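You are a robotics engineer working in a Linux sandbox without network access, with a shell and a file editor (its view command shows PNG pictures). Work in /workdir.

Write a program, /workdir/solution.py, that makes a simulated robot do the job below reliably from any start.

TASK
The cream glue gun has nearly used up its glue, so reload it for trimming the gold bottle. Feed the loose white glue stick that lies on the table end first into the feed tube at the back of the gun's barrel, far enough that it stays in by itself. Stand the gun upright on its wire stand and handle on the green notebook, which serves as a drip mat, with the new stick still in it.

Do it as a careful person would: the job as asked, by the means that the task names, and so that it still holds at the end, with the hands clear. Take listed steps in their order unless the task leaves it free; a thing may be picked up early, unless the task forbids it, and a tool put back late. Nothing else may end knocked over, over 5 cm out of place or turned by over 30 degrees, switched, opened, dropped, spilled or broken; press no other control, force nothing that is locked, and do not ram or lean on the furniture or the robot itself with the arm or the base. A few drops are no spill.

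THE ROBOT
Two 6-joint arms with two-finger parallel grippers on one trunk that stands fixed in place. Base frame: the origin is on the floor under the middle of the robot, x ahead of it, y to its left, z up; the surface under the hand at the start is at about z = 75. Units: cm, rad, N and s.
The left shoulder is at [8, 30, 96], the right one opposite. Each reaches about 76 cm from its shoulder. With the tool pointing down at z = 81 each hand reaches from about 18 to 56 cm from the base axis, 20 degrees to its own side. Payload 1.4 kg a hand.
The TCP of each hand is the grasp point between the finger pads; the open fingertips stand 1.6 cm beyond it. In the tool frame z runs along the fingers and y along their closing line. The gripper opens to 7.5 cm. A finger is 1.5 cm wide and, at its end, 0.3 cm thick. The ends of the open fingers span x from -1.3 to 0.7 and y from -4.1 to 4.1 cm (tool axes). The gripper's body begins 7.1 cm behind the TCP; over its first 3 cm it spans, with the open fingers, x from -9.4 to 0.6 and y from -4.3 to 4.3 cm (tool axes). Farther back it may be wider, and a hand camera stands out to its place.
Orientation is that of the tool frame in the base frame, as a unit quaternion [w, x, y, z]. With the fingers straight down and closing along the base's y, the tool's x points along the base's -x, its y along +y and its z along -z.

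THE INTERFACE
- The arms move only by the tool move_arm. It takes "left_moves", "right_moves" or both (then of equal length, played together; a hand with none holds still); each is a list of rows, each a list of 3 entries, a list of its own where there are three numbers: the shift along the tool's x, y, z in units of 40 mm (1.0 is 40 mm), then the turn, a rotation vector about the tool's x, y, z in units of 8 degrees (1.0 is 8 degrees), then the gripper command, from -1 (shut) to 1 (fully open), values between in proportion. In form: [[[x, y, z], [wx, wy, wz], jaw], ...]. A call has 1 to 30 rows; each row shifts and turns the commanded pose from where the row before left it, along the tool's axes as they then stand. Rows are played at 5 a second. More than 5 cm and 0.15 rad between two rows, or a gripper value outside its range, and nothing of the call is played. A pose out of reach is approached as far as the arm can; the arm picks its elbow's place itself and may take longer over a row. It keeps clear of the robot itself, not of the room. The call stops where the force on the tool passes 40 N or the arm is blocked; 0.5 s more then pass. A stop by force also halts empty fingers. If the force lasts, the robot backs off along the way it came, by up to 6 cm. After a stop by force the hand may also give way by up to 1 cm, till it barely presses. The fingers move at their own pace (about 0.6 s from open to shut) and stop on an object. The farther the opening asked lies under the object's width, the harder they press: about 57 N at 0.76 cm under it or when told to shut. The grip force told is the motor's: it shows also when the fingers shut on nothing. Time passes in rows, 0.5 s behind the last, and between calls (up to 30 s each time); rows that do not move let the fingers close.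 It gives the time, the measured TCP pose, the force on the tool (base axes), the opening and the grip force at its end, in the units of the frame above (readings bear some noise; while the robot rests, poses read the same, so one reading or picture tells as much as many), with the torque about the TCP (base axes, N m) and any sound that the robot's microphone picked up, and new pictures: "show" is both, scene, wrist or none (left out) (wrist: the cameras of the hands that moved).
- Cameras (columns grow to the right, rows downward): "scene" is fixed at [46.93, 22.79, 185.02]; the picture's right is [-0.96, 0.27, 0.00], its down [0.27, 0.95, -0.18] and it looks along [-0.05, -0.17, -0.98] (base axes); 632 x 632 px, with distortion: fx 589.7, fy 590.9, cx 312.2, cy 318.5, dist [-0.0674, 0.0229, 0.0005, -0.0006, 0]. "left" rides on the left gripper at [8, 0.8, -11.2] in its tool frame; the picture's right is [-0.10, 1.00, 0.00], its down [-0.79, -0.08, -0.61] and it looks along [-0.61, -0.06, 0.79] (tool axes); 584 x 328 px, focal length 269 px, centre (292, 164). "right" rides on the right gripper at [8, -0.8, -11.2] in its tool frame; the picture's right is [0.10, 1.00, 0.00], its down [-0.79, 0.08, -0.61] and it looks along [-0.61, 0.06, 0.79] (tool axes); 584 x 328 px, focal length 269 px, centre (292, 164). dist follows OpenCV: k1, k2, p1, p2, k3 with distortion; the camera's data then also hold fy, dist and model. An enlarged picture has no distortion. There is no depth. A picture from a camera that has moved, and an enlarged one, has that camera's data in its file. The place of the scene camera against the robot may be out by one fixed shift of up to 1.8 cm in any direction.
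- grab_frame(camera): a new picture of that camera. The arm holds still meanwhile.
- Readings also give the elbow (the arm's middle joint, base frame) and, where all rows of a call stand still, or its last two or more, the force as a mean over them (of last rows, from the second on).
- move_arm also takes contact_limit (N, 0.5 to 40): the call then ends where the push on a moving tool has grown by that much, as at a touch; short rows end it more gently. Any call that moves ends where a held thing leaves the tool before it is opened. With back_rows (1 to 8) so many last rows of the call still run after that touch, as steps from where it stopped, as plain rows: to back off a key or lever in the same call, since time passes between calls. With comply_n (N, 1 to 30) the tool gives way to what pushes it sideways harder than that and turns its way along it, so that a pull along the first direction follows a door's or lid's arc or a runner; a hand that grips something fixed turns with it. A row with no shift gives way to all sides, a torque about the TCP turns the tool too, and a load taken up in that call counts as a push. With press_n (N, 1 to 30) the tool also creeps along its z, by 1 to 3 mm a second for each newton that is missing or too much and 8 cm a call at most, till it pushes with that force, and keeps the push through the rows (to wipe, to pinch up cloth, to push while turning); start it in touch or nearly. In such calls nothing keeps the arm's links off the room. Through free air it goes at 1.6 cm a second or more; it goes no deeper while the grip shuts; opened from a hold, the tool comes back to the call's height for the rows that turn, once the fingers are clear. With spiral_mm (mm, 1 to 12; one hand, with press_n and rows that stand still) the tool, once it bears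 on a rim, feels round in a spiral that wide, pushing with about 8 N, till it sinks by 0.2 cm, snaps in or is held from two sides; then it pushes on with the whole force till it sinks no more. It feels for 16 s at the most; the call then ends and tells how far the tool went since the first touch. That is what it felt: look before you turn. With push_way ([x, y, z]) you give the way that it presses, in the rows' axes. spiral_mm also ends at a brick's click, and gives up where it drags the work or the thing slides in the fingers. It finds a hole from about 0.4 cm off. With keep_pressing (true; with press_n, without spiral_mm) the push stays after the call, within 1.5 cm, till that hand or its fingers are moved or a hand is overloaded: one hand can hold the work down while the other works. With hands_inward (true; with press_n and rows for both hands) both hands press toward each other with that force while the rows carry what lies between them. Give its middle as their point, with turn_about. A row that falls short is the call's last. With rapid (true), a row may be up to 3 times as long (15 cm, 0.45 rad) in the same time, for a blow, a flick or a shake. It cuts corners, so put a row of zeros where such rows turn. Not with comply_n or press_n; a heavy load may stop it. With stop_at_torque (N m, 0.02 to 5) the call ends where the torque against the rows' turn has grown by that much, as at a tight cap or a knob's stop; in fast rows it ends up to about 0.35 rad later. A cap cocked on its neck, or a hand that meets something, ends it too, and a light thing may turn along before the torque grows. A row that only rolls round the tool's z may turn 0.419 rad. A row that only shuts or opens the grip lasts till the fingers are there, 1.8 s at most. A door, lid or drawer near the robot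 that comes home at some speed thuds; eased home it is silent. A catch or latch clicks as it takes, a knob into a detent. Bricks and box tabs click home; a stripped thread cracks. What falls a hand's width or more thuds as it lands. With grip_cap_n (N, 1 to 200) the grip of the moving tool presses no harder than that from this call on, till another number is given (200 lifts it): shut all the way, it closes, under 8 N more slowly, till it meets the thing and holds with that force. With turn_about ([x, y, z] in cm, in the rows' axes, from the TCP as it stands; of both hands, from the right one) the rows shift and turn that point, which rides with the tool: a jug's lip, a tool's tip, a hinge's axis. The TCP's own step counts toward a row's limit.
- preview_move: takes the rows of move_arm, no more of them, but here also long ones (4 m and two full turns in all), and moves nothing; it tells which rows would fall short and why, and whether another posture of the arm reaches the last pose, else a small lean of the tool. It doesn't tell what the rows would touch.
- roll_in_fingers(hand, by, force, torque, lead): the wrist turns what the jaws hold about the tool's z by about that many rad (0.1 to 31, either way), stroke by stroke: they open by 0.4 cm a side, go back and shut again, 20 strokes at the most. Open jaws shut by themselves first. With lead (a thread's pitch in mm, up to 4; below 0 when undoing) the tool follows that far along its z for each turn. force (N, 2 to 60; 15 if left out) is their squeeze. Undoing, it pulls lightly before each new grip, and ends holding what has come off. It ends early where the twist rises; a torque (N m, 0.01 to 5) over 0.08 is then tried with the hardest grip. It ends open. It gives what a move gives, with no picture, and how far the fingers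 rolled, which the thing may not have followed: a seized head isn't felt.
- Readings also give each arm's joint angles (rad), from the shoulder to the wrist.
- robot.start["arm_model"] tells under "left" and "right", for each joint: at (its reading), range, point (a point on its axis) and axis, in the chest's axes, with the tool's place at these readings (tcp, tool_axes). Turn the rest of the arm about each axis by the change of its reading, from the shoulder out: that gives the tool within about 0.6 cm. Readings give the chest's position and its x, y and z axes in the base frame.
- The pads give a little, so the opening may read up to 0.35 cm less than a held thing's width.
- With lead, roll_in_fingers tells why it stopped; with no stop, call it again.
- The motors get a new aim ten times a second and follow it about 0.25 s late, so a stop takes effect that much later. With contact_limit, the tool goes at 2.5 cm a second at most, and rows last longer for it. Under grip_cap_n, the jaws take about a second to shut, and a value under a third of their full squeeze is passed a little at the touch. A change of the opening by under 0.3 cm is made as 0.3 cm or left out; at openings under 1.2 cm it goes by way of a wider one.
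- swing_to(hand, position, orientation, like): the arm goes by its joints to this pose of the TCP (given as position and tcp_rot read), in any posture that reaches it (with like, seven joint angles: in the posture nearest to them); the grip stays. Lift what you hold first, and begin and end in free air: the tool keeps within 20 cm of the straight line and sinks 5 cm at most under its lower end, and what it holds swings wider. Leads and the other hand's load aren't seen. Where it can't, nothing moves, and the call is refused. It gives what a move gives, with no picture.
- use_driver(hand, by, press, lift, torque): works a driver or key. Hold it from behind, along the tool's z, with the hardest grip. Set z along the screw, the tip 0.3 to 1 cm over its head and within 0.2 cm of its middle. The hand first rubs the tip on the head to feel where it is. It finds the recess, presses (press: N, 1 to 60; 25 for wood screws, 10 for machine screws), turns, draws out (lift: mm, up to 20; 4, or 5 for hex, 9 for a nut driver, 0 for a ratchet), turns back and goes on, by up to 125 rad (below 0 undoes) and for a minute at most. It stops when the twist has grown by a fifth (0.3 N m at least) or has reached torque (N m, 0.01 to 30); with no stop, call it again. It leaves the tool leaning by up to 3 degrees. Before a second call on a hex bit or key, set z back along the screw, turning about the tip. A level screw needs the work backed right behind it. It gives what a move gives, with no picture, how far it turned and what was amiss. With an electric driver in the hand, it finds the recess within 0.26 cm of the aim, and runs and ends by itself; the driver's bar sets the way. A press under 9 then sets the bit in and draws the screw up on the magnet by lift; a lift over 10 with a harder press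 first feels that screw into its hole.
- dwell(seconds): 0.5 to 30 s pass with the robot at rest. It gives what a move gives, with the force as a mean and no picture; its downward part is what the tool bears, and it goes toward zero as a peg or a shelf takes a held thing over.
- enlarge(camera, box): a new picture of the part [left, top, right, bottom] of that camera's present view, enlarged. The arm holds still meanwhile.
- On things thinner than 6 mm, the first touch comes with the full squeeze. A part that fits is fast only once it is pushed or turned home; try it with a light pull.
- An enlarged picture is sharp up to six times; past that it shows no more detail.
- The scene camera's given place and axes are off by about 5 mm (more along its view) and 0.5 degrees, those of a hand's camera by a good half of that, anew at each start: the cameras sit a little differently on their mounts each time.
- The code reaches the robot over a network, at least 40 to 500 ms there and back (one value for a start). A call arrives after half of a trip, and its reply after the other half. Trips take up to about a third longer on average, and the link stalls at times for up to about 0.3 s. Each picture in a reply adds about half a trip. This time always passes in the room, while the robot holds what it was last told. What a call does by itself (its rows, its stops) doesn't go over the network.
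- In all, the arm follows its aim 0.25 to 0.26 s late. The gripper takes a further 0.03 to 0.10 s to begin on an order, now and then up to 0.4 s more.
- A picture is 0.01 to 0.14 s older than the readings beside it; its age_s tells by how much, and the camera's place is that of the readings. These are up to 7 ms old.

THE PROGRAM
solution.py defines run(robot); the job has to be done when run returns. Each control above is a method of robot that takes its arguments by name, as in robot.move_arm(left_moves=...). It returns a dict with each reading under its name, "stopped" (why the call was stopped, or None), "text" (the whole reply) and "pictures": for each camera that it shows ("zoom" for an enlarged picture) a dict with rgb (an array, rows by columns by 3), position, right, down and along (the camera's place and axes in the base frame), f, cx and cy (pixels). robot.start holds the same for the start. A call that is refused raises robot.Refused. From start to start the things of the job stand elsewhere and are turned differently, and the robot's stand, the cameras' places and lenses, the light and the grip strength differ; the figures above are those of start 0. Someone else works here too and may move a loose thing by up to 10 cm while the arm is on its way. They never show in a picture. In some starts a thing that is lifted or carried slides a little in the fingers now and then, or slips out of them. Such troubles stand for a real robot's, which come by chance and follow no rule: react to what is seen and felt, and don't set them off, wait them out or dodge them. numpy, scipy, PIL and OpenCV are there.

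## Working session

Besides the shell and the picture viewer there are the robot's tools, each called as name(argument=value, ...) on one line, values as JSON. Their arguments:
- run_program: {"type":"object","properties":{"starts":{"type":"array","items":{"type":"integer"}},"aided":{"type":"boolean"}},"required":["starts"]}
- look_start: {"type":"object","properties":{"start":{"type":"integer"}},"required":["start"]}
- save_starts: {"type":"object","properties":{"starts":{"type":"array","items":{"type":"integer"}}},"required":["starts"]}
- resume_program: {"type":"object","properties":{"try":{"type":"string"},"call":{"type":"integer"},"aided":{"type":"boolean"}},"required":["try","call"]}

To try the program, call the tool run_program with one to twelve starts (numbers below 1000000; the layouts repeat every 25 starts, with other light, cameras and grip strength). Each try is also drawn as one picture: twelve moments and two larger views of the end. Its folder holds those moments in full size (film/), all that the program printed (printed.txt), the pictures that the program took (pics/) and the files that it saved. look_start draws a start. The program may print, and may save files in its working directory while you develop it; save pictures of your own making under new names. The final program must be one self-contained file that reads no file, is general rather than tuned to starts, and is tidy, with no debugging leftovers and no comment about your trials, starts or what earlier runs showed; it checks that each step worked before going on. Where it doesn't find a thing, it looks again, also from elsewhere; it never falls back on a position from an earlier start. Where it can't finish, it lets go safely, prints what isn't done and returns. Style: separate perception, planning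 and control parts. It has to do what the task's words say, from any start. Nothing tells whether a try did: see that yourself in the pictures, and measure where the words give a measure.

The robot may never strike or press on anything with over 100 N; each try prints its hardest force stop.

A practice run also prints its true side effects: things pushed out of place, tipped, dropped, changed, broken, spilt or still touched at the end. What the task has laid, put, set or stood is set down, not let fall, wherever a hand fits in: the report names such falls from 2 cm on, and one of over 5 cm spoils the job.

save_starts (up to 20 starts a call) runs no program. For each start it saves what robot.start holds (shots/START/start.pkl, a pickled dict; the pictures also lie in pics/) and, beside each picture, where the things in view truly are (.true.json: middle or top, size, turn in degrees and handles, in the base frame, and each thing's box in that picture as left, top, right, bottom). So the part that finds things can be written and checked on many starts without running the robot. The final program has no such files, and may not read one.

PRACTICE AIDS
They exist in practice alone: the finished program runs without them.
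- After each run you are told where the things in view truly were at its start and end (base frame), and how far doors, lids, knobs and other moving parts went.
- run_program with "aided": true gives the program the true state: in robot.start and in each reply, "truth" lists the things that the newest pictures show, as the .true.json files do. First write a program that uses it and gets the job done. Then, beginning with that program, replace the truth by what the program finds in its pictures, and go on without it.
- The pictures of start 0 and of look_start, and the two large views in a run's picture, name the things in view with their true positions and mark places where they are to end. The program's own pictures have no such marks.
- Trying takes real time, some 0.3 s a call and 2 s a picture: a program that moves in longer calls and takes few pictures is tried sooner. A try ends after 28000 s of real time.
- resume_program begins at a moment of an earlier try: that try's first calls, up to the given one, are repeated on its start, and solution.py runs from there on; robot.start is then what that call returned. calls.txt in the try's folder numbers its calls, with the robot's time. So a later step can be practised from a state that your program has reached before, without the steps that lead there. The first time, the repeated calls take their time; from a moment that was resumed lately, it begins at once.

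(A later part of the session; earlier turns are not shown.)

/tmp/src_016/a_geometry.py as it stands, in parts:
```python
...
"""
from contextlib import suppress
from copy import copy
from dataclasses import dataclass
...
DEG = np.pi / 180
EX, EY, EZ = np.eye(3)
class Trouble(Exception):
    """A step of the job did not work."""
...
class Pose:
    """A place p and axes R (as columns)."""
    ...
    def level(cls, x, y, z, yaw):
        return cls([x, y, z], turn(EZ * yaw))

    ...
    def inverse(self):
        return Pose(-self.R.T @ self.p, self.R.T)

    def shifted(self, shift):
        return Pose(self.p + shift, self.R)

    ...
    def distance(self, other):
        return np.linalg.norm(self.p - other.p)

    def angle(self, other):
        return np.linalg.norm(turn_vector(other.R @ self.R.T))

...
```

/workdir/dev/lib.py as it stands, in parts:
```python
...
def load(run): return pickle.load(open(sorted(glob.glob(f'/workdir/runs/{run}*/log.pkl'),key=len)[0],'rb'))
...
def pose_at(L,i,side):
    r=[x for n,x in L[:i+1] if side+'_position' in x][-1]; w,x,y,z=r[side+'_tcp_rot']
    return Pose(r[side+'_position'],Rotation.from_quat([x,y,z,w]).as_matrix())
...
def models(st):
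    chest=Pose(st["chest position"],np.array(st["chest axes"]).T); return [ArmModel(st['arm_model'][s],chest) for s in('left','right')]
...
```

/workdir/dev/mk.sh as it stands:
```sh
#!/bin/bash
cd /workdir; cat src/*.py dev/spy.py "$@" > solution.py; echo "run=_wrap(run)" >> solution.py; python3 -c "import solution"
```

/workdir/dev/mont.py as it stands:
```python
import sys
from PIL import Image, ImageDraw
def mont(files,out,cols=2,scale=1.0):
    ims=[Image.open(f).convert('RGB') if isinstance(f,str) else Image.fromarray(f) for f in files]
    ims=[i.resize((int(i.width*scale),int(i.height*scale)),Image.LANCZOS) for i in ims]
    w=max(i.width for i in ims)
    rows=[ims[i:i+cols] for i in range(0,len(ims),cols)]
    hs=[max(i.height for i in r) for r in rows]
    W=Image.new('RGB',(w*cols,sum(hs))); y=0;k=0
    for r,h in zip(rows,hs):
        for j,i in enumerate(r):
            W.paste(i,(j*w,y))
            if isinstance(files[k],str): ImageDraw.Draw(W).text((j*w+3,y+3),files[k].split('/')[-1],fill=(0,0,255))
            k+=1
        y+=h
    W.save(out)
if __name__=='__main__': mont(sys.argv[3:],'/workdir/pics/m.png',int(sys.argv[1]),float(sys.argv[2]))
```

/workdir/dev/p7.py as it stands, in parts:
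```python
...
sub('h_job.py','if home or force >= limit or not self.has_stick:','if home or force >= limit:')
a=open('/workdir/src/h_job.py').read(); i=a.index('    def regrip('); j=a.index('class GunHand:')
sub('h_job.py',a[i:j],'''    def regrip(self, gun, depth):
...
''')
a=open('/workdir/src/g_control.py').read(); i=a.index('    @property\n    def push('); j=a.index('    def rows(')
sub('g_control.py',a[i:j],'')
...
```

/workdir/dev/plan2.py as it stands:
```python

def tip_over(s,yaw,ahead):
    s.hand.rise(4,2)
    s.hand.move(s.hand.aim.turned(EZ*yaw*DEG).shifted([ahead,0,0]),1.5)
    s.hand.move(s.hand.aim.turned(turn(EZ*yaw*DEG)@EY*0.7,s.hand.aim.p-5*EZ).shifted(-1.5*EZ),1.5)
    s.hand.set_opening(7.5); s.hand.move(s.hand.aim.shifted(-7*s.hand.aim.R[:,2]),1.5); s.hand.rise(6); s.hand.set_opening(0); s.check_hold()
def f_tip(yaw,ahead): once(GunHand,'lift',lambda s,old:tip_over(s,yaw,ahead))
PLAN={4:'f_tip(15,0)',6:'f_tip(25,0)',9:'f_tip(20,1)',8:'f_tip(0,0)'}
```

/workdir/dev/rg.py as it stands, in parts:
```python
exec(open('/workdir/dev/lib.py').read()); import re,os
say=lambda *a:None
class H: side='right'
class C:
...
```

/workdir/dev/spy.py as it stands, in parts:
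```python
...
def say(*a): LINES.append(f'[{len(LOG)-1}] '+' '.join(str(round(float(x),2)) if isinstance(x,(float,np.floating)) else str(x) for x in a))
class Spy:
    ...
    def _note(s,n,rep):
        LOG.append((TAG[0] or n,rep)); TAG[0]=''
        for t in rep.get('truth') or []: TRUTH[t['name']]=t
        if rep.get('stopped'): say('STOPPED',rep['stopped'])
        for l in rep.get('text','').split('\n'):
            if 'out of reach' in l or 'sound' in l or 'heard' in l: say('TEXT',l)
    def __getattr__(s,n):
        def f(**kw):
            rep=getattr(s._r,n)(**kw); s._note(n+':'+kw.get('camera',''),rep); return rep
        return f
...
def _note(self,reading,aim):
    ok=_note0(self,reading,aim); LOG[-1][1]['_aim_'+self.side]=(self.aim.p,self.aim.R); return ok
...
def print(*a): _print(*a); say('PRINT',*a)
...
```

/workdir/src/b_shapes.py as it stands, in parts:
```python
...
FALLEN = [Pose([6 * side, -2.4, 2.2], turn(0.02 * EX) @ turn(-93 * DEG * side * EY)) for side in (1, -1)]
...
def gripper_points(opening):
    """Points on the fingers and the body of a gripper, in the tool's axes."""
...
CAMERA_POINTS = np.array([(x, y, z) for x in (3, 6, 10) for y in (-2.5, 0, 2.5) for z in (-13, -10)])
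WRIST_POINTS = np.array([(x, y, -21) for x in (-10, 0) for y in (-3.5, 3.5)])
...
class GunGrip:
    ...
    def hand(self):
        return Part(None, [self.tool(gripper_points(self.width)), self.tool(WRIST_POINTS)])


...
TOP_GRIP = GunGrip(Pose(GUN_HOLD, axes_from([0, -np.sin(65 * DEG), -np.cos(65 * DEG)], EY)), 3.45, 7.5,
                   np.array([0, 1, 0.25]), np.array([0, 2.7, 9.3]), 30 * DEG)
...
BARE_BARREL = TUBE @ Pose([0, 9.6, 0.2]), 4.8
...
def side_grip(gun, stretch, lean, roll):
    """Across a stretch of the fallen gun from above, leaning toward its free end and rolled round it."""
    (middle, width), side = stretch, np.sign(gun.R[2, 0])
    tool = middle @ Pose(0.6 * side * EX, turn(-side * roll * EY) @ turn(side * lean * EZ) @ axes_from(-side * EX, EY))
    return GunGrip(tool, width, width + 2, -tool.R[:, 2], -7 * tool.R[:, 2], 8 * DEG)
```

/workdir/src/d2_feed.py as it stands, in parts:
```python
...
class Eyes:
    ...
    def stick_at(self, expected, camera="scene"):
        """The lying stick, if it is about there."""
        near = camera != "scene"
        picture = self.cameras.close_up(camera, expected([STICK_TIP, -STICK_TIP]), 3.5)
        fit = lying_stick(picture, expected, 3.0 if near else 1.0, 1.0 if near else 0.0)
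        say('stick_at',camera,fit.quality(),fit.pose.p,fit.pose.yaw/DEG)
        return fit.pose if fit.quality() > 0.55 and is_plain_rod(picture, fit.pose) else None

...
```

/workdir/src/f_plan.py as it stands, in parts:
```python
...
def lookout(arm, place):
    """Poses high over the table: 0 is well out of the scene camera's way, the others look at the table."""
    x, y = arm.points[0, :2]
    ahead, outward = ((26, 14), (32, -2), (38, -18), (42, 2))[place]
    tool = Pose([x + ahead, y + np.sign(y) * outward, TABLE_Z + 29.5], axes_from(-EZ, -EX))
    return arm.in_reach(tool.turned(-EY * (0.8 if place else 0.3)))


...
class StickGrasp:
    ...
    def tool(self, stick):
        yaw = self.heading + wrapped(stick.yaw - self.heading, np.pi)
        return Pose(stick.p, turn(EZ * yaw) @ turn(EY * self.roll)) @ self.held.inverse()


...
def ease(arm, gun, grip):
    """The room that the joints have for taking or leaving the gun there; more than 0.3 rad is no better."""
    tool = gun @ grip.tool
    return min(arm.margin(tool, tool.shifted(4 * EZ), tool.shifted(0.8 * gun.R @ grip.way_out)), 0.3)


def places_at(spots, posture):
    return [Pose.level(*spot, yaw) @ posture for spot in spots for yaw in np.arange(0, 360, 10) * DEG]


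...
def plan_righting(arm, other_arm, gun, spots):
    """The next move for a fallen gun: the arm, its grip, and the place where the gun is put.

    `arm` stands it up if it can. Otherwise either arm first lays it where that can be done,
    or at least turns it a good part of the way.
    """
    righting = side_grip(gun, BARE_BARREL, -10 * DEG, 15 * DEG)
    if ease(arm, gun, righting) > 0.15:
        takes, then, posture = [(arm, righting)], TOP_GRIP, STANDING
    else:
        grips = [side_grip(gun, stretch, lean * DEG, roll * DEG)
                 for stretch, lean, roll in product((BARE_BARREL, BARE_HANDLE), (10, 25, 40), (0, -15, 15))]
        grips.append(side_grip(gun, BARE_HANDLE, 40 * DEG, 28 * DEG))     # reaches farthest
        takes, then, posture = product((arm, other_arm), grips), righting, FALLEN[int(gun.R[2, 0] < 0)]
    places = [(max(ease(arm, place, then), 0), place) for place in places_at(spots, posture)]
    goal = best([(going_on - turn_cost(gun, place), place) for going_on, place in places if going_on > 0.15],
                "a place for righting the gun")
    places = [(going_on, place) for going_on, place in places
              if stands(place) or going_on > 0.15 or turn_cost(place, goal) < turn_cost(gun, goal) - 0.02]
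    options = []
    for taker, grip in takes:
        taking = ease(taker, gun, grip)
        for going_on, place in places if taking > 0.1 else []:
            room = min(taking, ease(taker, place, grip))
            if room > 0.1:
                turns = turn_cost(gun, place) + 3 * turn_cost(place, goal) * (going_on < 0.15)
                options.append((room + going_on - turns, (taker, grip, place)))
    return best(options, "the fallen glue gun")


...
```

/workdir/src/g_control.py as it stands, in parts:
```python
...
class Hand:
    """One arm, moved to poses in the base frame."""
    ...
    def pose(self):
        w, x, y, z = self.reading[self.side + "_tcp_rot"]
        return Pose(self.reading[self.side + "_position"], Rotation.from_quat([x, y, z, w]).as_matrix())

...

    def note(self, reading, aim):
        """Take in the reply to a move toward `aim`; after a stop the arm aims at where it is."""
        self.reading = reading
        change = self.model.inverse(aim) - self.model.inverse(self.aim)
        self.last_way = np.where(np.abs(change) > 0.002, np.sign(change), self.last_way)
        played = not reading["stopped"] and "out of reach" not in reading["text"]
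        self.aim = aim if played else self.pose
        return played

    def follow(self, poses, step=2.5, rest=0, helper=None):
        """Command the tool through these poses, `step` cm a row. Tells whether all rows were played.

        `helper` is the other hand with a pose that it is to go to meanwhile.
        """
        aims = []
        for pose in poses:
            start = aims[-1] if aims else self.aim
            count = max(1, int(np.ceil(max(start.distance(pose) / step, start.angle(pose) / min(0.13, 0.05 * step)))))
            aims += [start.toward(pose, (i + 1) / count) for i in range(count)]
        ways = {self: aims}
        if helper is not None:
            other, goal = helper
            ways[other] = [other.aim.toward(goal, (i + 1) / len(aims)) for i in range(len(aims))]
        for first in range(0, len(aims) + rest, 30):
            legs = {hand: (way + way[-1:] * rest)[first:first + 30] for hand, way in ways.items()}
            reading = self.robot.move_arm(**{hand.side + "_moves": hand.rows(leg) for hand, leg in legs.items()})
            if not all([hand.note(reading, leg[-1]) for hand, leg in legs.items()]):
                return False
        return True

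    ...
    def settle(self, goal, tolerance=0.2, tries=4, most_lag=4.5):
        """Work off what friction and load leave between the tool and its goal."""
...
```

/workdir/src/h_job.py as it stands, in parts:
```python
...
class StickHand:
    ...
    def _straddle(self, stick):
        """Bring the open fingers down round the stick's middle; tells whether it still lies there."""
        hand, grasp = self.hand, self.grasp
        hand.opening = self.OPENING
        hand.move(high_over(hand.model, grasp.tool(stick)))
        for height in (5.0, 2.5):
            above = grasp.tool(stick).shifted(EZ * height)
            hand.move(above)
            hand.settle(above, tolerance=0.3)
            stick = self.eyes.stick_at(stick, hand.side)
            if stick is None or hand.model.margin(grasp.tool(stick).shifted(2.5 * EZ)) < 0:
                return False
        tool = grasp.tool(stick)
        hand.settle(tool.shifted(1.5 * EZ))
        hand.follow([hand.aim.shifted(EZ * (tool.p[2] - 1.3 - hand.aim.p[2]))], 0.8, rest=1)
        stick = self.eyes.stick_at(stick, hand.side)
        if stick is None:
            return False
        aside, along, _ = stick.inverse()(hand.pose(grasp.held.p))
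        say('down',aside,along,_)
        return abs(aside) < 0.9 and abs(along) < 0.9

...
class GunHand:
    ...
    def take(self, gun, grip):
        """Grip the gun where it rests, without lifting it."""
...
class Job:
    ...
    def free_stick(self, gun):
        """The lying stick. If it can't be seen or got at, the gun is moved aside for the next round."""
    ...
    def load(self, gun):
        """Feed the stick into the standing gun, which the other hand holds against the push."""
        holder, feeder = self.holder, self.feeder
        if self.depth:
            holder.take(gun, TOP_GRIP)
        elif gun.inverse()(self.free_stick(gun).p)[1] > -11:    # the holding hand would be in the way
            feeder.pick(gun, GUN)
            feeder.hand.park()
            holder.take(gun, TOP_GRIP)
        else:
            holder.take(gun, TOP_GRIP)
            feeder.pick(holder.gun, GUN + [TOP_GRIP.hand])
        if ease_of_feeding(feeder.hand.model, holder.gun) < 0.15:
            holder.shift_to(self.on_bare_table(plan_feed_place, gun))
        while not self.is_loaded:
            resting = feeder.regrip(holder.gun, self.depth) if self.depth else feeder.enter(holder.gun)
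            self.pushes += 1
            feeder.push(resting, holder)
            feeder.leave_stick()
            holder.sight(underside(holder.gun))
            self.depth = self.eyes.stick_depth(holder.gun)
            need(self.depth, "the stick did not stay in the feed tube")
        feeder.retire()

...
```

run_program(starts=[0], aided=true)

```text
start 0: the program ran to its end; ended at 17 s after 11 calls; force stops 0; side effects: none; picture: runs/051_start0/film.png
truly, at the start (base frame, cm): glue stick middle [50.0, -27.0, 75.5], turned 0.0 degrees; glue gun feed tube top [57.0, -6.2, 84.9], turned 0.0 degrees; glue gun middle [57.0, -7.3, 81.4], turned -90.0 degrees; notebook middle [54.6, 34.2, 75.6], turned 164.0 degrees; glue gun trigger middle [57.0, -8.4, 79.4], slid to -0.0 (shut 0.0, open 1.4); wooden gift tag middle [64.5, -39.0, 75.1], turned -78.0 degrees; red satin ribbon middle [70.0, -26.6, 75.2], its own corners [[58.4, -25.2, 75.0], [58.7, -28.9, 75.0], [81.4, -27.5, 75.7], [81.4, -24.2, 75.1]], 100% lying open; gold rhinestone strip middle [71.4, -20.9, 75.1], its own corners [[60.1, -21.8, 75.1], [60.3, -23.2, 75.1], [82.9, -20.7, 75.1], [82.7, -19.2, 75.1]], 100% lying open; box lid middle [67.5, -51.0, 80.2], turned -84.0 degrees; wire stand middle [57.0, -0.8, 76.0], turned to -0.0 degrees (shut 0.0, open 62.0); gift box middle [67.5, -51.0, 77.6], turned -84.0 degrees; silver rhinestone strip middle [70.2, 8.0, 75.1], its own corners [[59.6, 11.7, 75.1], [59.2, 10.2, 75.1], [81.1, 5.1, 75.1], [81.5, 6.6, 75.1]], 100% lying open; gold rosette middle [77.5, -31.0, 75.4], turned -80.0 degrees; silver rosette middle [80.0, -35.5, 75.4], turned -60.0 degrees; glue stick cup middle [66.5, -63.5, 78.0], turned -90.0 degrees
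truly, at the end (base frame, cm): glue stick middle [50.0, -27.0, 75.5], turned 0.0 degrees; glue gun feed tube top [57.0, -6.2, 84.9], turned 0.0 degrees; glue gun middle [57.0, -7.3, 81.4], turned -90.0 degrees; notebook middle [54.6, 34.2, 75.6], turned 164.0 degrees; glue gun trigger middle [57.0, -8.4, 79.4], slid to -0.0 (shut 0.0, open 1.4); wooden gift tag middle [64.5, -39.0, 75.1], turned -78.0 degrees; red satin ribbon middle [70.0, -26.6, 75.2], its own corners [[58.4, -25.2, 75.0], [58.7, -28.9, 75.0], [81.4, -27.5, 75.7], [81.4, -24.2, 75.1]], 100% lying open; gold rhinestone strip middle [71.4, -20.9, 75.1], its own corners [[60.1, -21.8, 75.1], [60.3, -23.2, 75.1], [82.9, -20.7, 75.1], [82.7, -19.2, 75.1]], 100% lying open; box lid middle [67.5, -51.0, 80.2], turned -84.0 degrees; wire stand middle [57.0, -0.8, 76.0], turned to -0.0 degrees (shut 0.0, open 62.0); gift box middle [67.5, -51.0, 77.6], turned -84.0 degrees; silver rhinestone strip middle [70.2, 8.0, 75.1], its own corners [[59.6, 11.7, 75.1], [59.2, 10.2, 75.1], [81.1, 5.1, 75.1], [81.5, 6.6, 75.1]], 100% lying open; gold rosette middle [77.5, -31.0, 75.4], turned -80.0 degrees; silver rosette middle [80.0, -35.5, 75.4], turned -60.0 degrees; glue stick cup middle [66.5, -63.5, 78.0], turned -90.0 degrees
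truly, parts that move: glue gun trigger slides from 0 (shut) to 14 (open) mm: -0 at the start, -0 to -0 on the way, -0 at the end; wire stand turns from 0 (shut) to 62 (open) degrees: -0 at the start, -0 to -0 on the way, -0 at the end
plain pose-ideal [0.19 0.02 0.45] 0.014 []
{'stopped': None, 'text': 'every row is in reach', 'every row is in reach': ''}
there and back pose-ideal [10.82 -0.13  3.79] 0.018 ['left hand out of reach, approached as far as the arm can: row 5 (row 5: joint 4 at its end (1 is at the shoulder); short by 0.5 cm and 0.0 rad)']
  dt 1.4 time_s: 4.8 | left_position: [39.86, 29.77, 88.21] | left_tcp_rot: [-0.003, 0.005, 1.0, -0.003] | left_wrist_force: 
swing home pose-ideal [ 0.17  0.02 -0.28] 0.006 []
plain pose-ideal [ 0.2  -0.01  0.46] 0.014 []
far pose-ideal [-16.18  -0.03  -4.66] 0.01 ['left hand out of reach, approached as far as the arm can: row 5 (row 5: joint 4 at its end (1 is at the shoulder); short by 0.6 cm and 0.0 rad)']
back from ideal pose-ideal [-16.23   0.03  -5.06] 0.002 []
  dt 1.3 time_s: 12.8 | left_position: [39.46, 29.77, 88.57] | left_tcp_rot: [0.005, 0.003, 1.0, -0.003] | left_wrist_force: 
swing home pose-ideal [-0.23  0.02  0.08] 0.01 []
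  dt 0.8 time_s: 15.2 | left_position: [50.35, 29.62, 92.04] | left_tcp_rot: [0.003, 0.003, 1.0, -0.003] | left_wrist_force: 
swing on spot pose-ideal [-0.02 -0.08 -0.12] 0.006 []
back pose-ideal [-0.03  0.02 -0.2 ] 0.008 []
```

```bash
cd /workdir/dev; export OMP_NUM_THREADS=1
cat > t56.py <<'E'
from lib import *
for run in sys.argv[1:]:
    L=load(run); l,r=models(L[0][1]); out=[]
    for side,m in(('left',l),('right',r)):
        home=lookout(m,0); last=None; o=side+':'
        for i,(n,rep) in enumerate(L):
            if '_aim_'+side not in rep: continue
            if rep.get('stopped'): o+=' STOP'
            if side+' hand out of reach' in rep['text'] and not o.endswith('SHORT'): o+=' SHORT'
            a=Pose(*rep['_aim_'+side])
            if a.distance(home)<1e-3:
                p=pose_at(L,i,side); d=p.distance(a)
                if last is None or abs(d-last)>0.35: o+=f' {d:.1f}/{p.angle(a)/DEG:.0f}'; last=d
        out.append(o)
    print(run,' | '.join(out))
E
python3 t56.py 050_start54 050_start56 050_start59 036_start273 036_start251 036_start242 041_start273 049_start408 | cut -c1-420
```

```text
050_start54 left: 0.3/0 SHORT STOP SHORT 0.7/0 | right: 0.5/1 0.1/1 SHORT 0.6/2 SHORT 0.9/1
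050_start56 left: 1.1/1 STOP 0.3/1 STOP SHORT 0.6/2 | right: 0.7/1 0.3/1 STOP
050_start59 left: SHORT 0.8/3 SHORT 1.6/0 2.1/2 SHORT 1.7/1 | right: 0.6/1
036_start273 left: STOP 0.2/1 | right: 0.5/1
036_start251 left: STOP 0.4/0 | right: 0.4/1
036_start242 left: STOP 0.2/0 | right: 0.5/1
041_start273 left: 0.6/1 STOP STOP SHORT 0.2/3 | right: 0.2/1
049_start408 left: 0.2/0 | right: 0.2/0 STOP 0.7/1 STOP STOP STOP 0.3/1 STOP STOP
```

```bash
cd /workdir; export OMP_NUM_THREADS=1; python3 - <<'E'
def sub(f,a,b):
    s=open(f).read(); assert s.count(a)==1,(f,a,s.count(a)); open(f,'w').write(s.replace(a,b))
sub('src/a_geometry.py','from contextlib import suppress\n','import re\nfrom contextlib import suppress\n')
sub('src/g_control.py','''    def note(self, reading, aim):
        """Take in the reply to a move toward `aim`; after a stop the arm aims at where it is."""
        self.reading = reading
        change = self.model.inverse(aim) - self.model.inverse(self.aim)
        self.last_way = np.where(np.abs(change) > 0.002, np.sign(change), self.last_way)
        played = not reading["stopped"] and "out of reach" not in reading["text"]
        self.aim = aim if played else self.pose
        return played
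''','''    def note(self, reading, aims):
        """Take in the reply to a move through these aims; tells whether all of them were played.

        After a stop the arm aims at where it is. A row that falls short ends the move at an aim
        that isn't told, so the arm is sent back to the one before.
        """
        self.reading = reading
        change = self.model.inverse(aims[-1]) - self.model.inverse(self.aim)
        self.last_way = np.where(np.abs(change) > 0.002, np.sign(change), self.last_way)
        short_row = re.search(r"out of reach.*?row (\\d+)", reading["text"])
        if reading["stopped"]:
            self.aim = self.pose
        elif short_row:
            self.reset_aim([self.aim, *aims][int(short_row[1]) - 1])
        else:
            self.aim = aims[-1]
        return not (reading["stopped"] or short_row)

    def reset_aim(self, aim):
        """Command a near pose outright: rows only say how the aim is to change."""
        self.aim = aim
        x, y, z, w = Rotation.from_matrix(aim.R).as_quat().tolist()
        with suppress(self.robot.Refused):
            self.reading = self.robot.swing_to(hand=self.side, position=aim.p.tolist(), orientation=[w, x, y, z],
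                                               like=list(self.reading[self.side + "_joint angles"]))
''')
sub('src/g_control.py','hand.note(reading, leg[-1])','hand.note(reading, leg)')
sub('src/h_job.py','''            hand.settle(above, tolerance=0.3)
            stick = self.eyes.stick_at(stick, hand.side)
''','''            hand.settle(above, tolerance=0.3)
            if hand.pose.distance(above) > 2:
                raise Trouble("the hand can't get down to the glue stick")
            stick = self.eyes.stick_at(stick, hand.side)
''')
sub('src/h_job.py','''        holder, feeder = self.holder, self.feeder
        if self.depth:
            holder.take(gun, TOP_GRIP)
        elif gun.inverse()(self.free_stick(gun).p)[1] > -11:    # the holding hand would be in the way
''','''        holder, feeder = self.holder, self.feeder
        tried_before = feeder.grasp is not None
        if self.depth:
            holder.take(gun, TOP_GRIP)
        elif gun.inverse()(self.free_stick(gun).p)[1] > -11 or tried_before:    # the holding hand may be in the way
''')
s=open('dev/spy.py').read()
s=s.replace("""            rep=getattr(s._r,n)(**kw); s._note(n+':'+kw.get('camera',''),rep); return rep""","""            try: rep=getattr(s._r,n)(**kw)
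            except s.Refused as e: say('REFUSED',n,e); raise
            s._note(n+':'+kw.get('camera',''),rep)
            if n=='swing_to': say('SWING',np.array(rep[kw['hand']+'_joint angles'])-kw['like'],np.array(rep[kw['hand']+'_position'])-kw['position'])
            return rep""")
open('dev/spy.py','w').write(s)
E
sh dev/mk.sh dev/faults.py dev/plan2.py; cat dev/letgo.py; grep -h "PRINT\|FAULT\|righting\|STOPPED\|lifted\|gripped\|rested" runs/050_start56/log.txt | cut -c1-150 | head -40
```

```text
# ---- development only: resume with the left hand on the gun ----
def run(robot):
    job=Job(robot); h=job.holder
    if h.hand.holding:
        h.grip=TOP_GRIP; g=h.hand.pose@TOP_GRIP.tool.inverse(); h.gun=Pose.level(*g.p[:2],TABLE_Z,g.yaw); h.let_go()
    job.run()
[27] gripped 3.53
[94] FAULT lift
[101] PRINT Trouble: the glue gun has slipped out of the fingers.
[109] righting right [-0.6 -4.5  3.5] [0.68 0.2  0.71] [52.6  -0.66 77.2 ] 70.0 93.0
[124] gripped 4.24
[127] lifted 4.24 4.24 ([64.9, -9.3, 83.2], 35.0, 96)
[141] rested [0.06 0.21 0.8 ] ([52.7, 5.6, 77.0], 69.0, 93)
[151] righting left [-0.6   8.33  7.19] [ 0.98 -0.15  0.09] [53.72 -5.52 77.2 ] 80.0 93.0
[166] gripped 4.64
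[169] STOPPED stopped in row 5 (left hand): the held thing left the tool; the commanded pose is now the measured one
[169] lifted 4.64 0.0 ([51.3, 6.0, 76.8], 55.0, 92)
[169] PRINT Trouble: the glue gun has slipped out of the fingers.
[177] righting left [-0.6   8.33  7.19] [ 0.98 -0.15  0.09] [53.72 -5.52 77.2 ] 80.0 93.0
[190] gripped 4.68
[193] STOPPED stopped in row 5 (left hand): the held thing left the tool; the commanded pose is now the measured one
[193] lifted 4.68 0.0 ([50.9, 6.1, 76.8], 53.0, 92)
[193] PRINT Trouble: the glue gun has slipped out of the fingers.
[201] righting left [-0.6   8.33  7.19] [ 0.98 -0.15  0.09] [53.72 -5.52 77.2 ] 80.0 93.0
[214] gripped 4.68
[217] lifted 4.68 4.68 ([51.2, 6.4, 84.4], 53.0, 93)
[232] rested [ 0.26 -0.18  0.09] ([52.5, 0.2, 77.1], 80.0, 95)
[242] righting left [-0.6   8.33  7.19] [ 0.95  0.02 -0.31] [53.94  3.97 75.  ] 40.0 0.0
[256] gripped 4.98
[259] lifted 4.98 4.05 ([50.6, 0.2, 77.3], 70.0, 96)
[259] PRINT Trouble: the glue gun has slid in the fingers.
[260] STOPPED stopped in row 1 (left hand): the held thing left the tool; the commanded pose is now the measured one
[269] righting left [-0.6   8.33  7.19] [ 0.98 -0.15  0.09] [53.72 -5.52 77.2 ] 80.0 93.0
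[280] gripped 4.62
[283] lifted 4.62 4.62 ([50.2, 0.5, 83.2], 69.0, 92)
[296] rested [ 0.27 -0.11  0.24] ([52.6, 0.3, 77.1], 79.0, 95)
[306] righting left [-0.6   8.33  7.19] [ 0.98 -0.15  0.09] [53.72 -5.52 77.2 ] 80.0 93.0
[320] gripped 4.62
[323] lifted 4.62 4.62 ([52.0, 1.2, 83.5], 77.0, 92)
[338] rested [ 0.21 -0.05 -0.21] ([52.4, 0.2, 77.0], 80.0, 94)
[348] righting left [-0.6   8.33  7.19] [ 0.98 -0.15  0.09] [53.72 -5.52 77.2 ] 80.0 93.0
[363] gripped 4.64
[366] lifted 4.64 4.64 ([51.3, 1.1, 83.2], 75.0, 91)
[381] rested [ 0.1  -0.05  0.14] ([52.4, 0.4, 77.1], 80.0, 95)
[391] righting left [-0.6   8.33  7.19] [ 0.95  0.02 -0.31] [53.94  3.97 75.  ] 40.0 0.0
[405] gripped 4.96
```

```bash
cd /workdir/dev; export OMP_NUM_THREADS=1; cat > t57.py <<'E'
from lib import *
l,r=models(load('023')[0][1])
f=Pose.level(50,0,75,0)@FALLEN[1]
for lean,roll in((-10,15),(-10,10),(-5,15)):
    grip=side_grip(f,BARE_BARREL,lean*DEG,roll*DEG)
    print('lean',lean,'roll',roll,'lowest hand point when upright',grip.tool(np.vstack([gripper_points(6.8),CAMERA_POINTS,WRIST_POINTS]))[:,2].min().round(1))
    for y in (-5,0,5,10,15):
        print(f'{y:3d}',' | '.join(' '.join(f'{ease(l,Pose.level(x,y,75,yaw*DEG)@FALLEN[1],grip):5.2f}' for yaw in(50,60,70,80,90,100)) for x in (47,49.5,52,53.5)))
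E
python3 t57.py
```

```text
lean -10 roll 15 lowest hand point when upright 3.2
 -5 -0.25  0.10  0.30  0.30  0.30  0.30 | -0.25 -0.25  0.13  0.30  0.30  0.30 | -0.25 -0.25 -0.25  0.13  0.30  0.30 | -0.25 -0.25 -0.25 -0.25  0.22  0.30
  0 -0.03  0.27  0.30  0.30  0.30  0.30 | -0.25 -0.01  0.30  0.30  0.30  0.30 | -0.25 -0.25  0.01  0.30  0.30  0.30 | -0.25 -0.25 -0.25  0.22  0.30  0.30
  5  0.13  0.30  0.30  0.30  0.30  0.30 | -0.25  0.17  0.30  0.30  0.30  0.30 | -0.25 -0.25  0.23  0.30  0.30  0.30 | -0.25 -0.25 -0.02  0.30  0.30  0.30
 10  0.17  0.30  0.30  0.30  0.30  0.30 | -0.03  0.20  0.30  0.30  0.30  0.30 | -0.25 -0.03  0.25  0.30  0.30  0.30 | -0.25 -0.25  0.15  0.30  0.30  0.30
 15  0.17  0.30  0.30  0.30  0.30  0.30 |  0.01  0.20  0.30  0.30  0.30  0.30 | -0.25  0.02  0.24  0.30  0.30  0.30 | -0.25 -0.25  0.14  0.30  0.30  0.30
lean -10 roll 10 lowest hand point when upright 2.6
 -5 -0.25 -0.25  0.24  0.30  0.30  0.30 | -0.25 -0.25 -0.25  0.22  0.30  0.30 | -0.25 -0.25 -0.25 -0.25  0.14  0.30 | -0.25 -0.25 -0.25 -0.25 -0.25  0.17
  0 -0.25  0.17  0.30  0.30  0.30  0.30 | -0.25 -0.25  0.20  0.30  0.30  0.30 | -0.25 -0.25 -0.25  0.17  0.30  0.30 | -0.25 -0.25 -0.25 -0.25  0.27  0.30
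  5  0.08  0.25  0.30  0.30  0.30  0.30 | -0.25  0.08  0.27  0.30  0.30  0.30 | -0.25 -0.25  0.06  0.30  0.30  0.30 | -0.25 -0.25 -0.25  0.19  0.30  0.30
 10  0.15  0.28  0.30  0.30  0.30  0.30 | -0.06  0.15  0.30  0.30  0.30  0.30 | -0.25 -0.25  0.16  0.30  0.30  0.30 | -0.25 -0.25 -0.04  0.25  0.30  0.30
 15  0.18  0.29  0.30  0.30  0.30  0.30 |  0.02  0.17  0.30  0.30  0.30  0.30 | -0.25 -0.03  0.18  0.30  0.30  0.30 | -0.25 -0.25  0.06  0.25  0.30  0.30
lean -5 roll 15 lowest hand point when upright 2.8
 -5  0.07  0.30  0.30  0.30  0.30  0.30 | -0.25  0.09  0.30  0.30  0.30  0.30 | -0.25 -0.25  0.04  0.30  0.30  0.30 | -0.25 -0.25 -0.25  0.14  0.30  0.30
  0  0.29  0.30  0.30  0.30  0.30  0.30 | -0.02  0.30  0.30  0.30  0.30  0.30 | -0.25 -0.03  0.30  0.30  0.30  0.30 | -0.25 -0.25  0.17  0.30  0.30  0.30
  5  0.30  0.30  0.30  0.30  0.30  0.30 |  0.20  0.30  0.30  0.30  0.30  0.30 | -0.25  0.24  0.30  0.30  0.30  0.30 | -0.25 -0.05  0.30  0.30  0.30  0.30
 10  0.30  0.30  0.30  0.30  0.30  0.30 |  0.23  0.30  0.30  0.30  0.30  0.30 |  0.01  0.27  0.30  0.30  0.30  0.30 | -0.25  0.16  0.30  0.30  0.30  0.30
 15  0.30  0.30  0.30  0.30  0.30  0.30 |  0.23  0.30  0.30  0.30  0.30  0.30 |  0.06  0.26  0.30  0.30  0.30  0.30 | -0.25  0.17  0.30  0.30  0.30  0.30
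```

```bash
cd /workdir; export OMP_NUM_THREADS=1; python3 - <<'E'
def sub(f,a,b):
    s=open(f).read(); assert s.count(a)==1,(f,a,s.count(a)); open(f,'w').write(s.replace(a,b))
sub('src/f_plan.py','''    places = [(max(ease(arm, place, then), 0), place) for place in places_at(spots, posture)]
''','''    places = [(max(min(ease(arm, place.shifted(miss * EX), then) for miss in (0, 1.5)), 0), place)
              for place in places_at(spots, posture)]
''')
E
cd dev; (python3 t53.py 0 > /tmp/a0 & python3 t53.py 1 > /tmp/a1; wait; cat /tmp/a0 /tmp/a1 | sort -n | grep "62.0\|^[0-2] \|FAIL\|LOOP"); cd ..; sh dev/mk.sh dev/letgo.py; sed -n '33,40p' runs/050_start54/calls.txt
```

```text
0 [57.0, -7.3] [4, 6, 8, 12] || s0 -23: L0 -10,-8/70 up || s1 21: L0 -10,7/70 L0 -10,7/20 up || s1 2: R0 -10,7/70 L0 -10,7/20 up
1 [52.0, -7.3] [5, 8, 10, 12] || s0 -18: L0 -10,-8/70 up || s1 -4: R0 -10,12/50 L0 -10,-3/10 up || s1 2: R0 -10,12/50 L0 -10,-3/10 up
2 [52.0, -7.3] [4, 5, 9, 12] || s0 -25: L0 -10,-8/70 up || s1 11: R0 -10,2/60 L0 -10,-3/10 up || s1 2: L0 -10,2/60 L0 -10,-3/10 up
4 [62.0, -7.3] [5, 5, 9, 11] || s0 -24: L0 -10,-8/80 up || s1 7: R0 -10,12/70 L0 -10,12/40 up || s1 25: R0 -10,12/70 L0 -10,12/40 up
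6 [62.0, -7.3] [5, 8, 10, 12] || s0 8: L0 -10,2/10 L0 -10,-8/80 up || s1 -18: R0 -10,12/70 L0 -10,12/40 up || s1 -9: R0 -10,12/70 L0 -10,12/40 up
9 [62.0, -7.3] [5, 5, 10, 12] || s0 -2: L0 -10,-8/80 up || s1 18: R0 -10,12/70 L0 -10,12/40 up || s1 17: R0 -10,12/70 L0 -10,12/40 up
14 [62.0, -7.3] [5, 5, 10, 12] || s0 9: L0 -10,2/10 L0 -10,-8/80 up || s1 -7: R0 -10,12/70 L0 -10,12/40 up || s1 21: R0 -10,12/70 L0 -10,12/40 up
15 [62.0, -2.3] [5, 8, 10, 13] || s0 -11: L0 -10,-8/80 up || s1 15: R0 -10,12/70 L0 -10,7/40 up || s1 -1: R0 -10,12/70 L0 -10,7/40 up
18 [62.0, -7.3] [5, 5, 10, 12] || s0 14: L0 -10,2/10 L0 -10,-8/80 up || s1 11: R0 -10,12/70 L0 -10,12/40 up || s1 11: R0 -10,12/70 L0 -10,12/40 up
24 [62.0, -7.3] [5, 6, 10, 12] || s0 6: L0 -10,-8/80 up || s1 -24: R0 -10,12/70 L0 -10,12/40 up || s1 21: R0 -10,12/70 L0 -10,12/40 up
33 32.4 s move_arm
34 33.2 s move_arm
35 33.3 s enlarge
36 35.5 s move_arm
37 38.9 s move_arm
38 39.7 s move_arm
39 39.8 s grab_frame
40 40.1 s enlarge
```

resume_program(try="050_start54", call=38, aided=true)

```text
start 54: the program ran to its end; ended at 232 s after 165 calls; force stops 0; side effects: none; picture: runs/052_start54/film.png
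truly, at the start (base frame, cm): glue stick middle [55.0, -27.0, 75.5], turned 0.0 degrees; glue gun feed tube top [62.0, -6.2, 84.9], turned 0.0 degrees; glue gun middle [62.0, -7.3, 81.4], turned -90.0 degrees; notebook middle [65.1, 27.7, 75.6], turned -46.0 degrees; heat switch middle [60.3, -9.5, 82.0], slid to 0.0 (shut 0.0, open 0.6); glue gun trigger middle [62.0, -8.4, 79.4], slid to -0.0 (shut 0.0, open 1.4); wooden gift tag middle [69.5, -39.0, 75.1], turned -78.0 degrees; red satin ribbon middle [75.0, -26.6, 75.2], its own corners [[63.4, -25.2, 75.0], [63.7, -28.9, 75.0], [86.4, -27.5, 75.7], [86.4, -24.2, 75.1]], 100% lying open; wire stand middle [62.0, -0.8, 76.0], turned to -0.0 degrees (shut 0.0, open 62.0); box lid middle [72.5, -51.0, 80.2], turned -84.0 degrees; gold rhinestone strip middle [76.4, -20.9, 75.1], its own corners [[65.1, -21.8, 75.1], [65.3, -23.2, 75.1], [87.9, -20.7, 75.1], [87.7, -19.2, 75.1]], 100% lying open; gift box middle [72.5, -51.0, 77.6], turned -84.0 degrees; silver rhinestone strip middle [75.2, 8.0, 75.1], its own corners [[64.6, 11.7, 75.1], [64.2, 10.2, 75.1], [86.1, 5.1, 75.1], [86.5, 6.6, 75.1]], 100% lying open; gold rosette middle [82.5, -31.0, 75.4], turned -80.0 degrees
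truly, at the end (base frame, cm): glue stick middle [69.3, 28.7, 88.7], turned -37.0 degrees; glue gun feed tube top [65.2, 27.6, 86.2], turned 106.0 degrees; glue gun middle [66.2, 27.9, 82.7], turned 16.0 degrees; notebook middle [65.1, 27.7, 75.6], turned -46.0 degrees; wire stand middle [60.0, 26.1, 77.3], turned to -0.0 degrees (shut 0.0, open 62.0)
truly, parts that move: heat switch slides from 0 (shut) to 6 (open) mm: 0 at the start, 0 to 0 on the way, 0 at the end; glue gun trigger slides from 0 (shut) to 14 (open) mm: -0 at the start, -0 to -0 on the way, -0 at the end; wire stand turns from 0 (shut) to 62 (open) degrees: -0 at the start, -0 to 0.4 on the way, -0 at the end
Trouble: the hand can't get down to the glue stick.
Done: the stick is 4.0 cm deep in the gun, which stands on the notebook.
```

```bash
cd /workdir; export OMP_NUM_THREADS=1; grep -h "PRINT\|TEXT\|SWING\|REFUSED\|down " runs/052_start54/log.txt | cut -c1-200; sh dev/mk.sh dev/faults.py dev/plan2.py
```

```text
[34] TEXT right hand out of reach, approached as far as the arm can: row 5 (row 5: the arm would meet the other arm; short by 1.4 cm and 0.0 rad)
[35] SWING [-0.   -0.    0.    0.    0.01  0.   -0.  ] [ 0.08 -0.1  -0.24]
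[36] TEXT right hand out of reach, approached as far as the arm can: row 2 (row 2: the arm would meet the other arm; short by 0.7 cm and 0.0 rad)
[36] REFUSED swing_to it found no way there; nothing moved
[37] TEXT right hand out of reach, approached as far as the arm can: row 1 (row 1: the arm would meet the other arm; short by 0.7 cm and 0.0 rad)
[37] REFUSED swing_to it found no way there; nothing moved
[38] TEXT right hand out of reach, approached as far as the arm can: row 1 (row 1: the arm would meet the other arm; short by 0.7 cm and 0.0 rad)
[38] REFUSED swing_to it found no way there; nothing moved
[39] TEXT right hand out of reach, approached as far as the arm can: row 1 (row 1: the arm would meet the other arm; short by 0.7 cm and 0.0 rad)
[39] REFUSED swing_to it found no way there; nothing moved
[39] PRINT Trouble: the hand can't get down to the glue stick.
[68] down 0.13 0.1 0.44
[161] PRINT Done: the stick is 4.0 cm deep in the gun, which stands on the notebook.
```

run_program(starts=[54,56,59], aided=true)

```text
start 54: the program ran to its end; ended at 296 s after 235 calls; force stops 0; side effects: none; picture: runs/053_start54/film.png
truly, at the start (base frame, cm): glue stick middle [55.0, -27.0, 75.5], turned 0.0 degrees; glue gun feed tube top [62.0, -6.2, 84.9], turned 0.0 degrees; glue gun middle [62.0, -7.3, 81.4], turned -90.0 degrees; notebook middle [65.1, 27.7, 75.6], turned -46.0 degrees; heat switch middle [60.3, -9.5, 82.0], slid to 0.0 (shut 0.0, open 0.6); glue gun trigger middle [62.0, -8.4, 79.4], slid to -0.0 (shut 0.0, open 1.4); wooden gift tag middle [69.5, -39.0, 75.1], turned -78.0 degrees; red satin ribbon middle [75.0, -26.6, 75.2], its own corners [[63.4, -25.2, 75.0], [63.7, -28.9, 75.0], [86.4, -27.5,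 75.7], [86.4, -24.2, 75.1]], 100% lying open; wire stand middle [62.0, -0.8, 76.0], turned to -0.0 degrees (shut 0.0, open 62.0); box lid middle [72.5, -51.0, 80.2], turned -84.0 degrees; gold rhinestone strip middle [76.4, -20.9, 75.1], its own corners [[65.1, -21.8, 75.1], [65.3, -23.2, 75.1], [87.9, -20.7, 75.1], [87.7, -19.2, 75.1]], 100% lying open; gift box middle [72.5, -51.0, 77.6], turned -84.0 degrees; silver rhinestone strip middle [75.2, 8.0, 75.1], its own corners [[64.6, 11.7, 75.1], [64.2, 10.2, 75.1], [86.1, 5.1, 75.1], [86.5, 6.6, 75.1]], 100% lying open; gold rosette middle [82.5, -31.0, 75.4], turned -80.0 degrees
truly, at the end (base frame, cm): glue stick middle [69.6, 29.0, 88.8], turned 139.0 degrees; glue gun feed tube top [65.3, 27.7, 86.2], turned 106.0 degrees; glue gun middle [66.3, 28.0, 82.7], turned 16.0 degrees; notebook middle [65.1, 27.7, 75.6], turned -46.0 degrees; wire stand middle [60.1, 26.2, 77.3], turned to -0.0 degrees (shut 0.0, open 62.0)
truly, parts that move: heat switch slides from 0 (shut) to 6 (open) mm: 0 at the start, 0 to 0 on the way, 0 at the end; glue gun trigger slides from 0 (shut) to 14 (open) mm: -0 at the start, -0 to -0 on the way, -0 at the end; wire stand turns from 0 (shut) to 62 (open) degrees: -0 at the start, -0 to 2.2 on the way, -0 at the end; dial turns from 0 (shut) to 355 (open) degrees: 0 at the start, 0 to 0 on the way, 0 at the end
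fault f_tip(15,0)
Trouble: the glue gun has slipped out of the fingers.
Done: the stick is 3.7 cm deep in the gun, which stands on the notebook.

start 56: the program ran to its end; ended at 464 s after 391 calls; force stops 0; side effects: none; picture: runs/053_start56/film.png
truly, at the start (base frame, cm): glue stick middle [55.0, -27.0, 75.5], turned 0.0 degrees; glue gun feed tube top [62.0, -6.2, 84.9], turned 0.0 degrees; glue gun middle [62.0, -7.3, 81.4], turned -90.0 degrees; notebook middle [60.3, 31.1, 75.6], turned 91.0 degrees; glue gun trigger middle [62.0, -8.4, 79.4], slid to -0.0 (shut 0.0, open 1.4); wooden gift tag middle [69.5, -39.0, 75.1], turned -78.0 degrees; red satin ribbon middle [75.0, -26.6, 75.2], its own corners [[63.4, -25.2, 75.0], [63.7, -28.9, 75.0], [86.4, -27.5, 75.7], [86.4, -24.2, 75.1]], 100% lying open; wire stand middle [62.0, -0.8, 76.0], turned to -0.0 degrees (shut 0.0, open 62.0); box lid middle [72.5, -51.0, 80.2], turned -84.0 degrees; gold rhinestone strip middle [76.4, -20.9, 75.1], its own corners [[65.1, -21.8, 75.1], [65.3, -23.2, 75.1], [87.9, -20.7, 75.1], [87.7, -19.2, 75.1]], 100% lying open; gift box middle [72.5, -51.0, 77.6], turned -84.0 degrees; silver rhinestone strip middle [75.2, 8.0, 75.1], its own corners [[64.6, 11.7, 75.1], [64.2, 10.2, 75.1], [86.1, 5.1, 75.1], [86.5, 6.6, 75.1]], 100% lying open; gold rosette middle [82.5, -31.0, 75.4], turned -80.0 degrees
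truly, at the end (base frame, cm): glue stick middle [64.2, 29.4, 88.8], turned 92.0 degrees; glue gun feed tube top [60.3, 31.4, 86.2], turned 63.0 degrees; glue gun middle [61.3, 30.9, 82.7], turned -27.0 degrees; notebook middle [60.3, 31.1, 75.6], turned 91.0 degrees; wire stand middle [55.5, 33.8, 77.3], turned to -0.0 degrees (shut 0.0, open 62.0); heat switch middle [62.5, 28.4, 83.3], slid to 0.0 (shut 0.0, open 0.6); glue gun trigger middle [62.3, 30.4, 80.7], slid to -0.0 (shut 0.0, open 1.4)
truly, parts that move: glue gun trigger slides from 0 (shut) to 14 (open) mm: -0 at the start, -0 to -0 on the way, -0 at the end; wire stand turns from 0 (shut) to 62 (open) degrees: -0 at the start, -0 to 0.6 on the way, -0 at the end; heat switch slides from 0 (shut) to 6 (open) mm: 0 at the start, 0 to 0 on the way, 0 at the end; dial turns from 0 (shut) to 355 (open) degrees: 0 at the start, 0 to 0 on the way, 0 at the end
fault f_tip(25,0)
Trouble: the glue gun has slipped out of the fingers.
Trouble: the glue gun has slipped out of the fingers.
Trouble: the glue gun has slipped out of the fingers.
Trouble: the glue gun has slipped out of the fingers.
Done: the stick is 3.8 cm deep in the gun, which stands on the notebook.

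start 59: the program ran to its end; ended at 286 s after 225 calls; force stops 0; side effects: glue gun tipped; picture: runs/053_start59/film.png
truly, at the start (base frame, cm): glue stick middle [55.0, -27.0, 75.5], turned 0.0 degrees; glue gun feed tube top [62.0, -6.2, 84.9], turned 0.0 degrees; glue gun middle [62.0, -7.3, 81.4], turned -90.0 degrees; notebook middle [58.6, 32.6, 75.6], turned -39.0 degrees; glue gun trigger middle [62.0, -8.4, 79.4], slid to -0.0 (shut 0.0, open 1.4); wooden gift tag middle [69.5, -39.0, 75.1], turned -78.0 degrees; red satin ribbon middle [75.0, -26.6, 75.2], its own corners [[63.4, -25.2, 75.0], [63.7, -28.9, 75.0], [86.4, -27.5, 75.7], [86.4, -24.2, 75.1]], 100% lying open; wire stand middle [62.0, -0.8, 76.0], turned to -0.0 degrees (shut 0.0, open 62.0); box lid middle [72.5, -51.0, 80.2], turned -84.0 degrees; gold rhinestone strip middle [76.4, -20.9, 75.1], its own corners [[65.1, -21.8, 75.1], [65.3, -23.2, 75.1], [87.9, -20.7, 75.1], [87.7, -19.2, 75.1]], 100% lying open; gift box middle [72.5, -51.0, 77.6], turned -84.0 degrees; silver rhinestone strip middle [75.2, 8.0, 75.1], its own corners [[64.6, 11.7, 75.1], [64.2, 10.2, 75.1], [86.1, 5.1, 75.1], [86.5, 6.6, 75.1]], 100% lying open
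truly, at the end (base frame, cm): glue stick middle [75.4, -6.6, 76.5], turned 53.0 degrees; glue gun feed tube top [71.2, -3.4, 76.8], turned 135.0 degrees; glue gun middle [68.4, -5.7, 76.8], turned -68.0 degrees; notebook middle [58.6, 32.6, 75.6], turned -39.0 degrees
truly, parts that move: glue gun trigger slides from 0 (shut) to 14 (open) mm: -0 at the start, -0 to -0 on the way, -0 at the end; wire stand turns from 0 (shut) to 62 (open) degrees: -0 at the start, -0 to 0.1 on the way, 0 at the end; heat switch slides from 0 (shut) to 6 (open) mm: 0 at the start, 0 to 0 on the way, 0 at the end
fault f_tip(20,1)
Trouble: the glue gun has slipped out of the fingers.
Trouble: the glue gun is not where it was.
Trouble: the glue gun is not where it was.
Trouble: the glue gun is not where it was.
Trouble: the glue gun is not where it was.
Trouble: the glue gun is not where it was.
Trouble: the glue gun is not where it was.
Trouble: the glue gun is not where it was.
Trouble: the glue gun is not where it was.
Not done: the gun was not seen to stand on the notebook.
```

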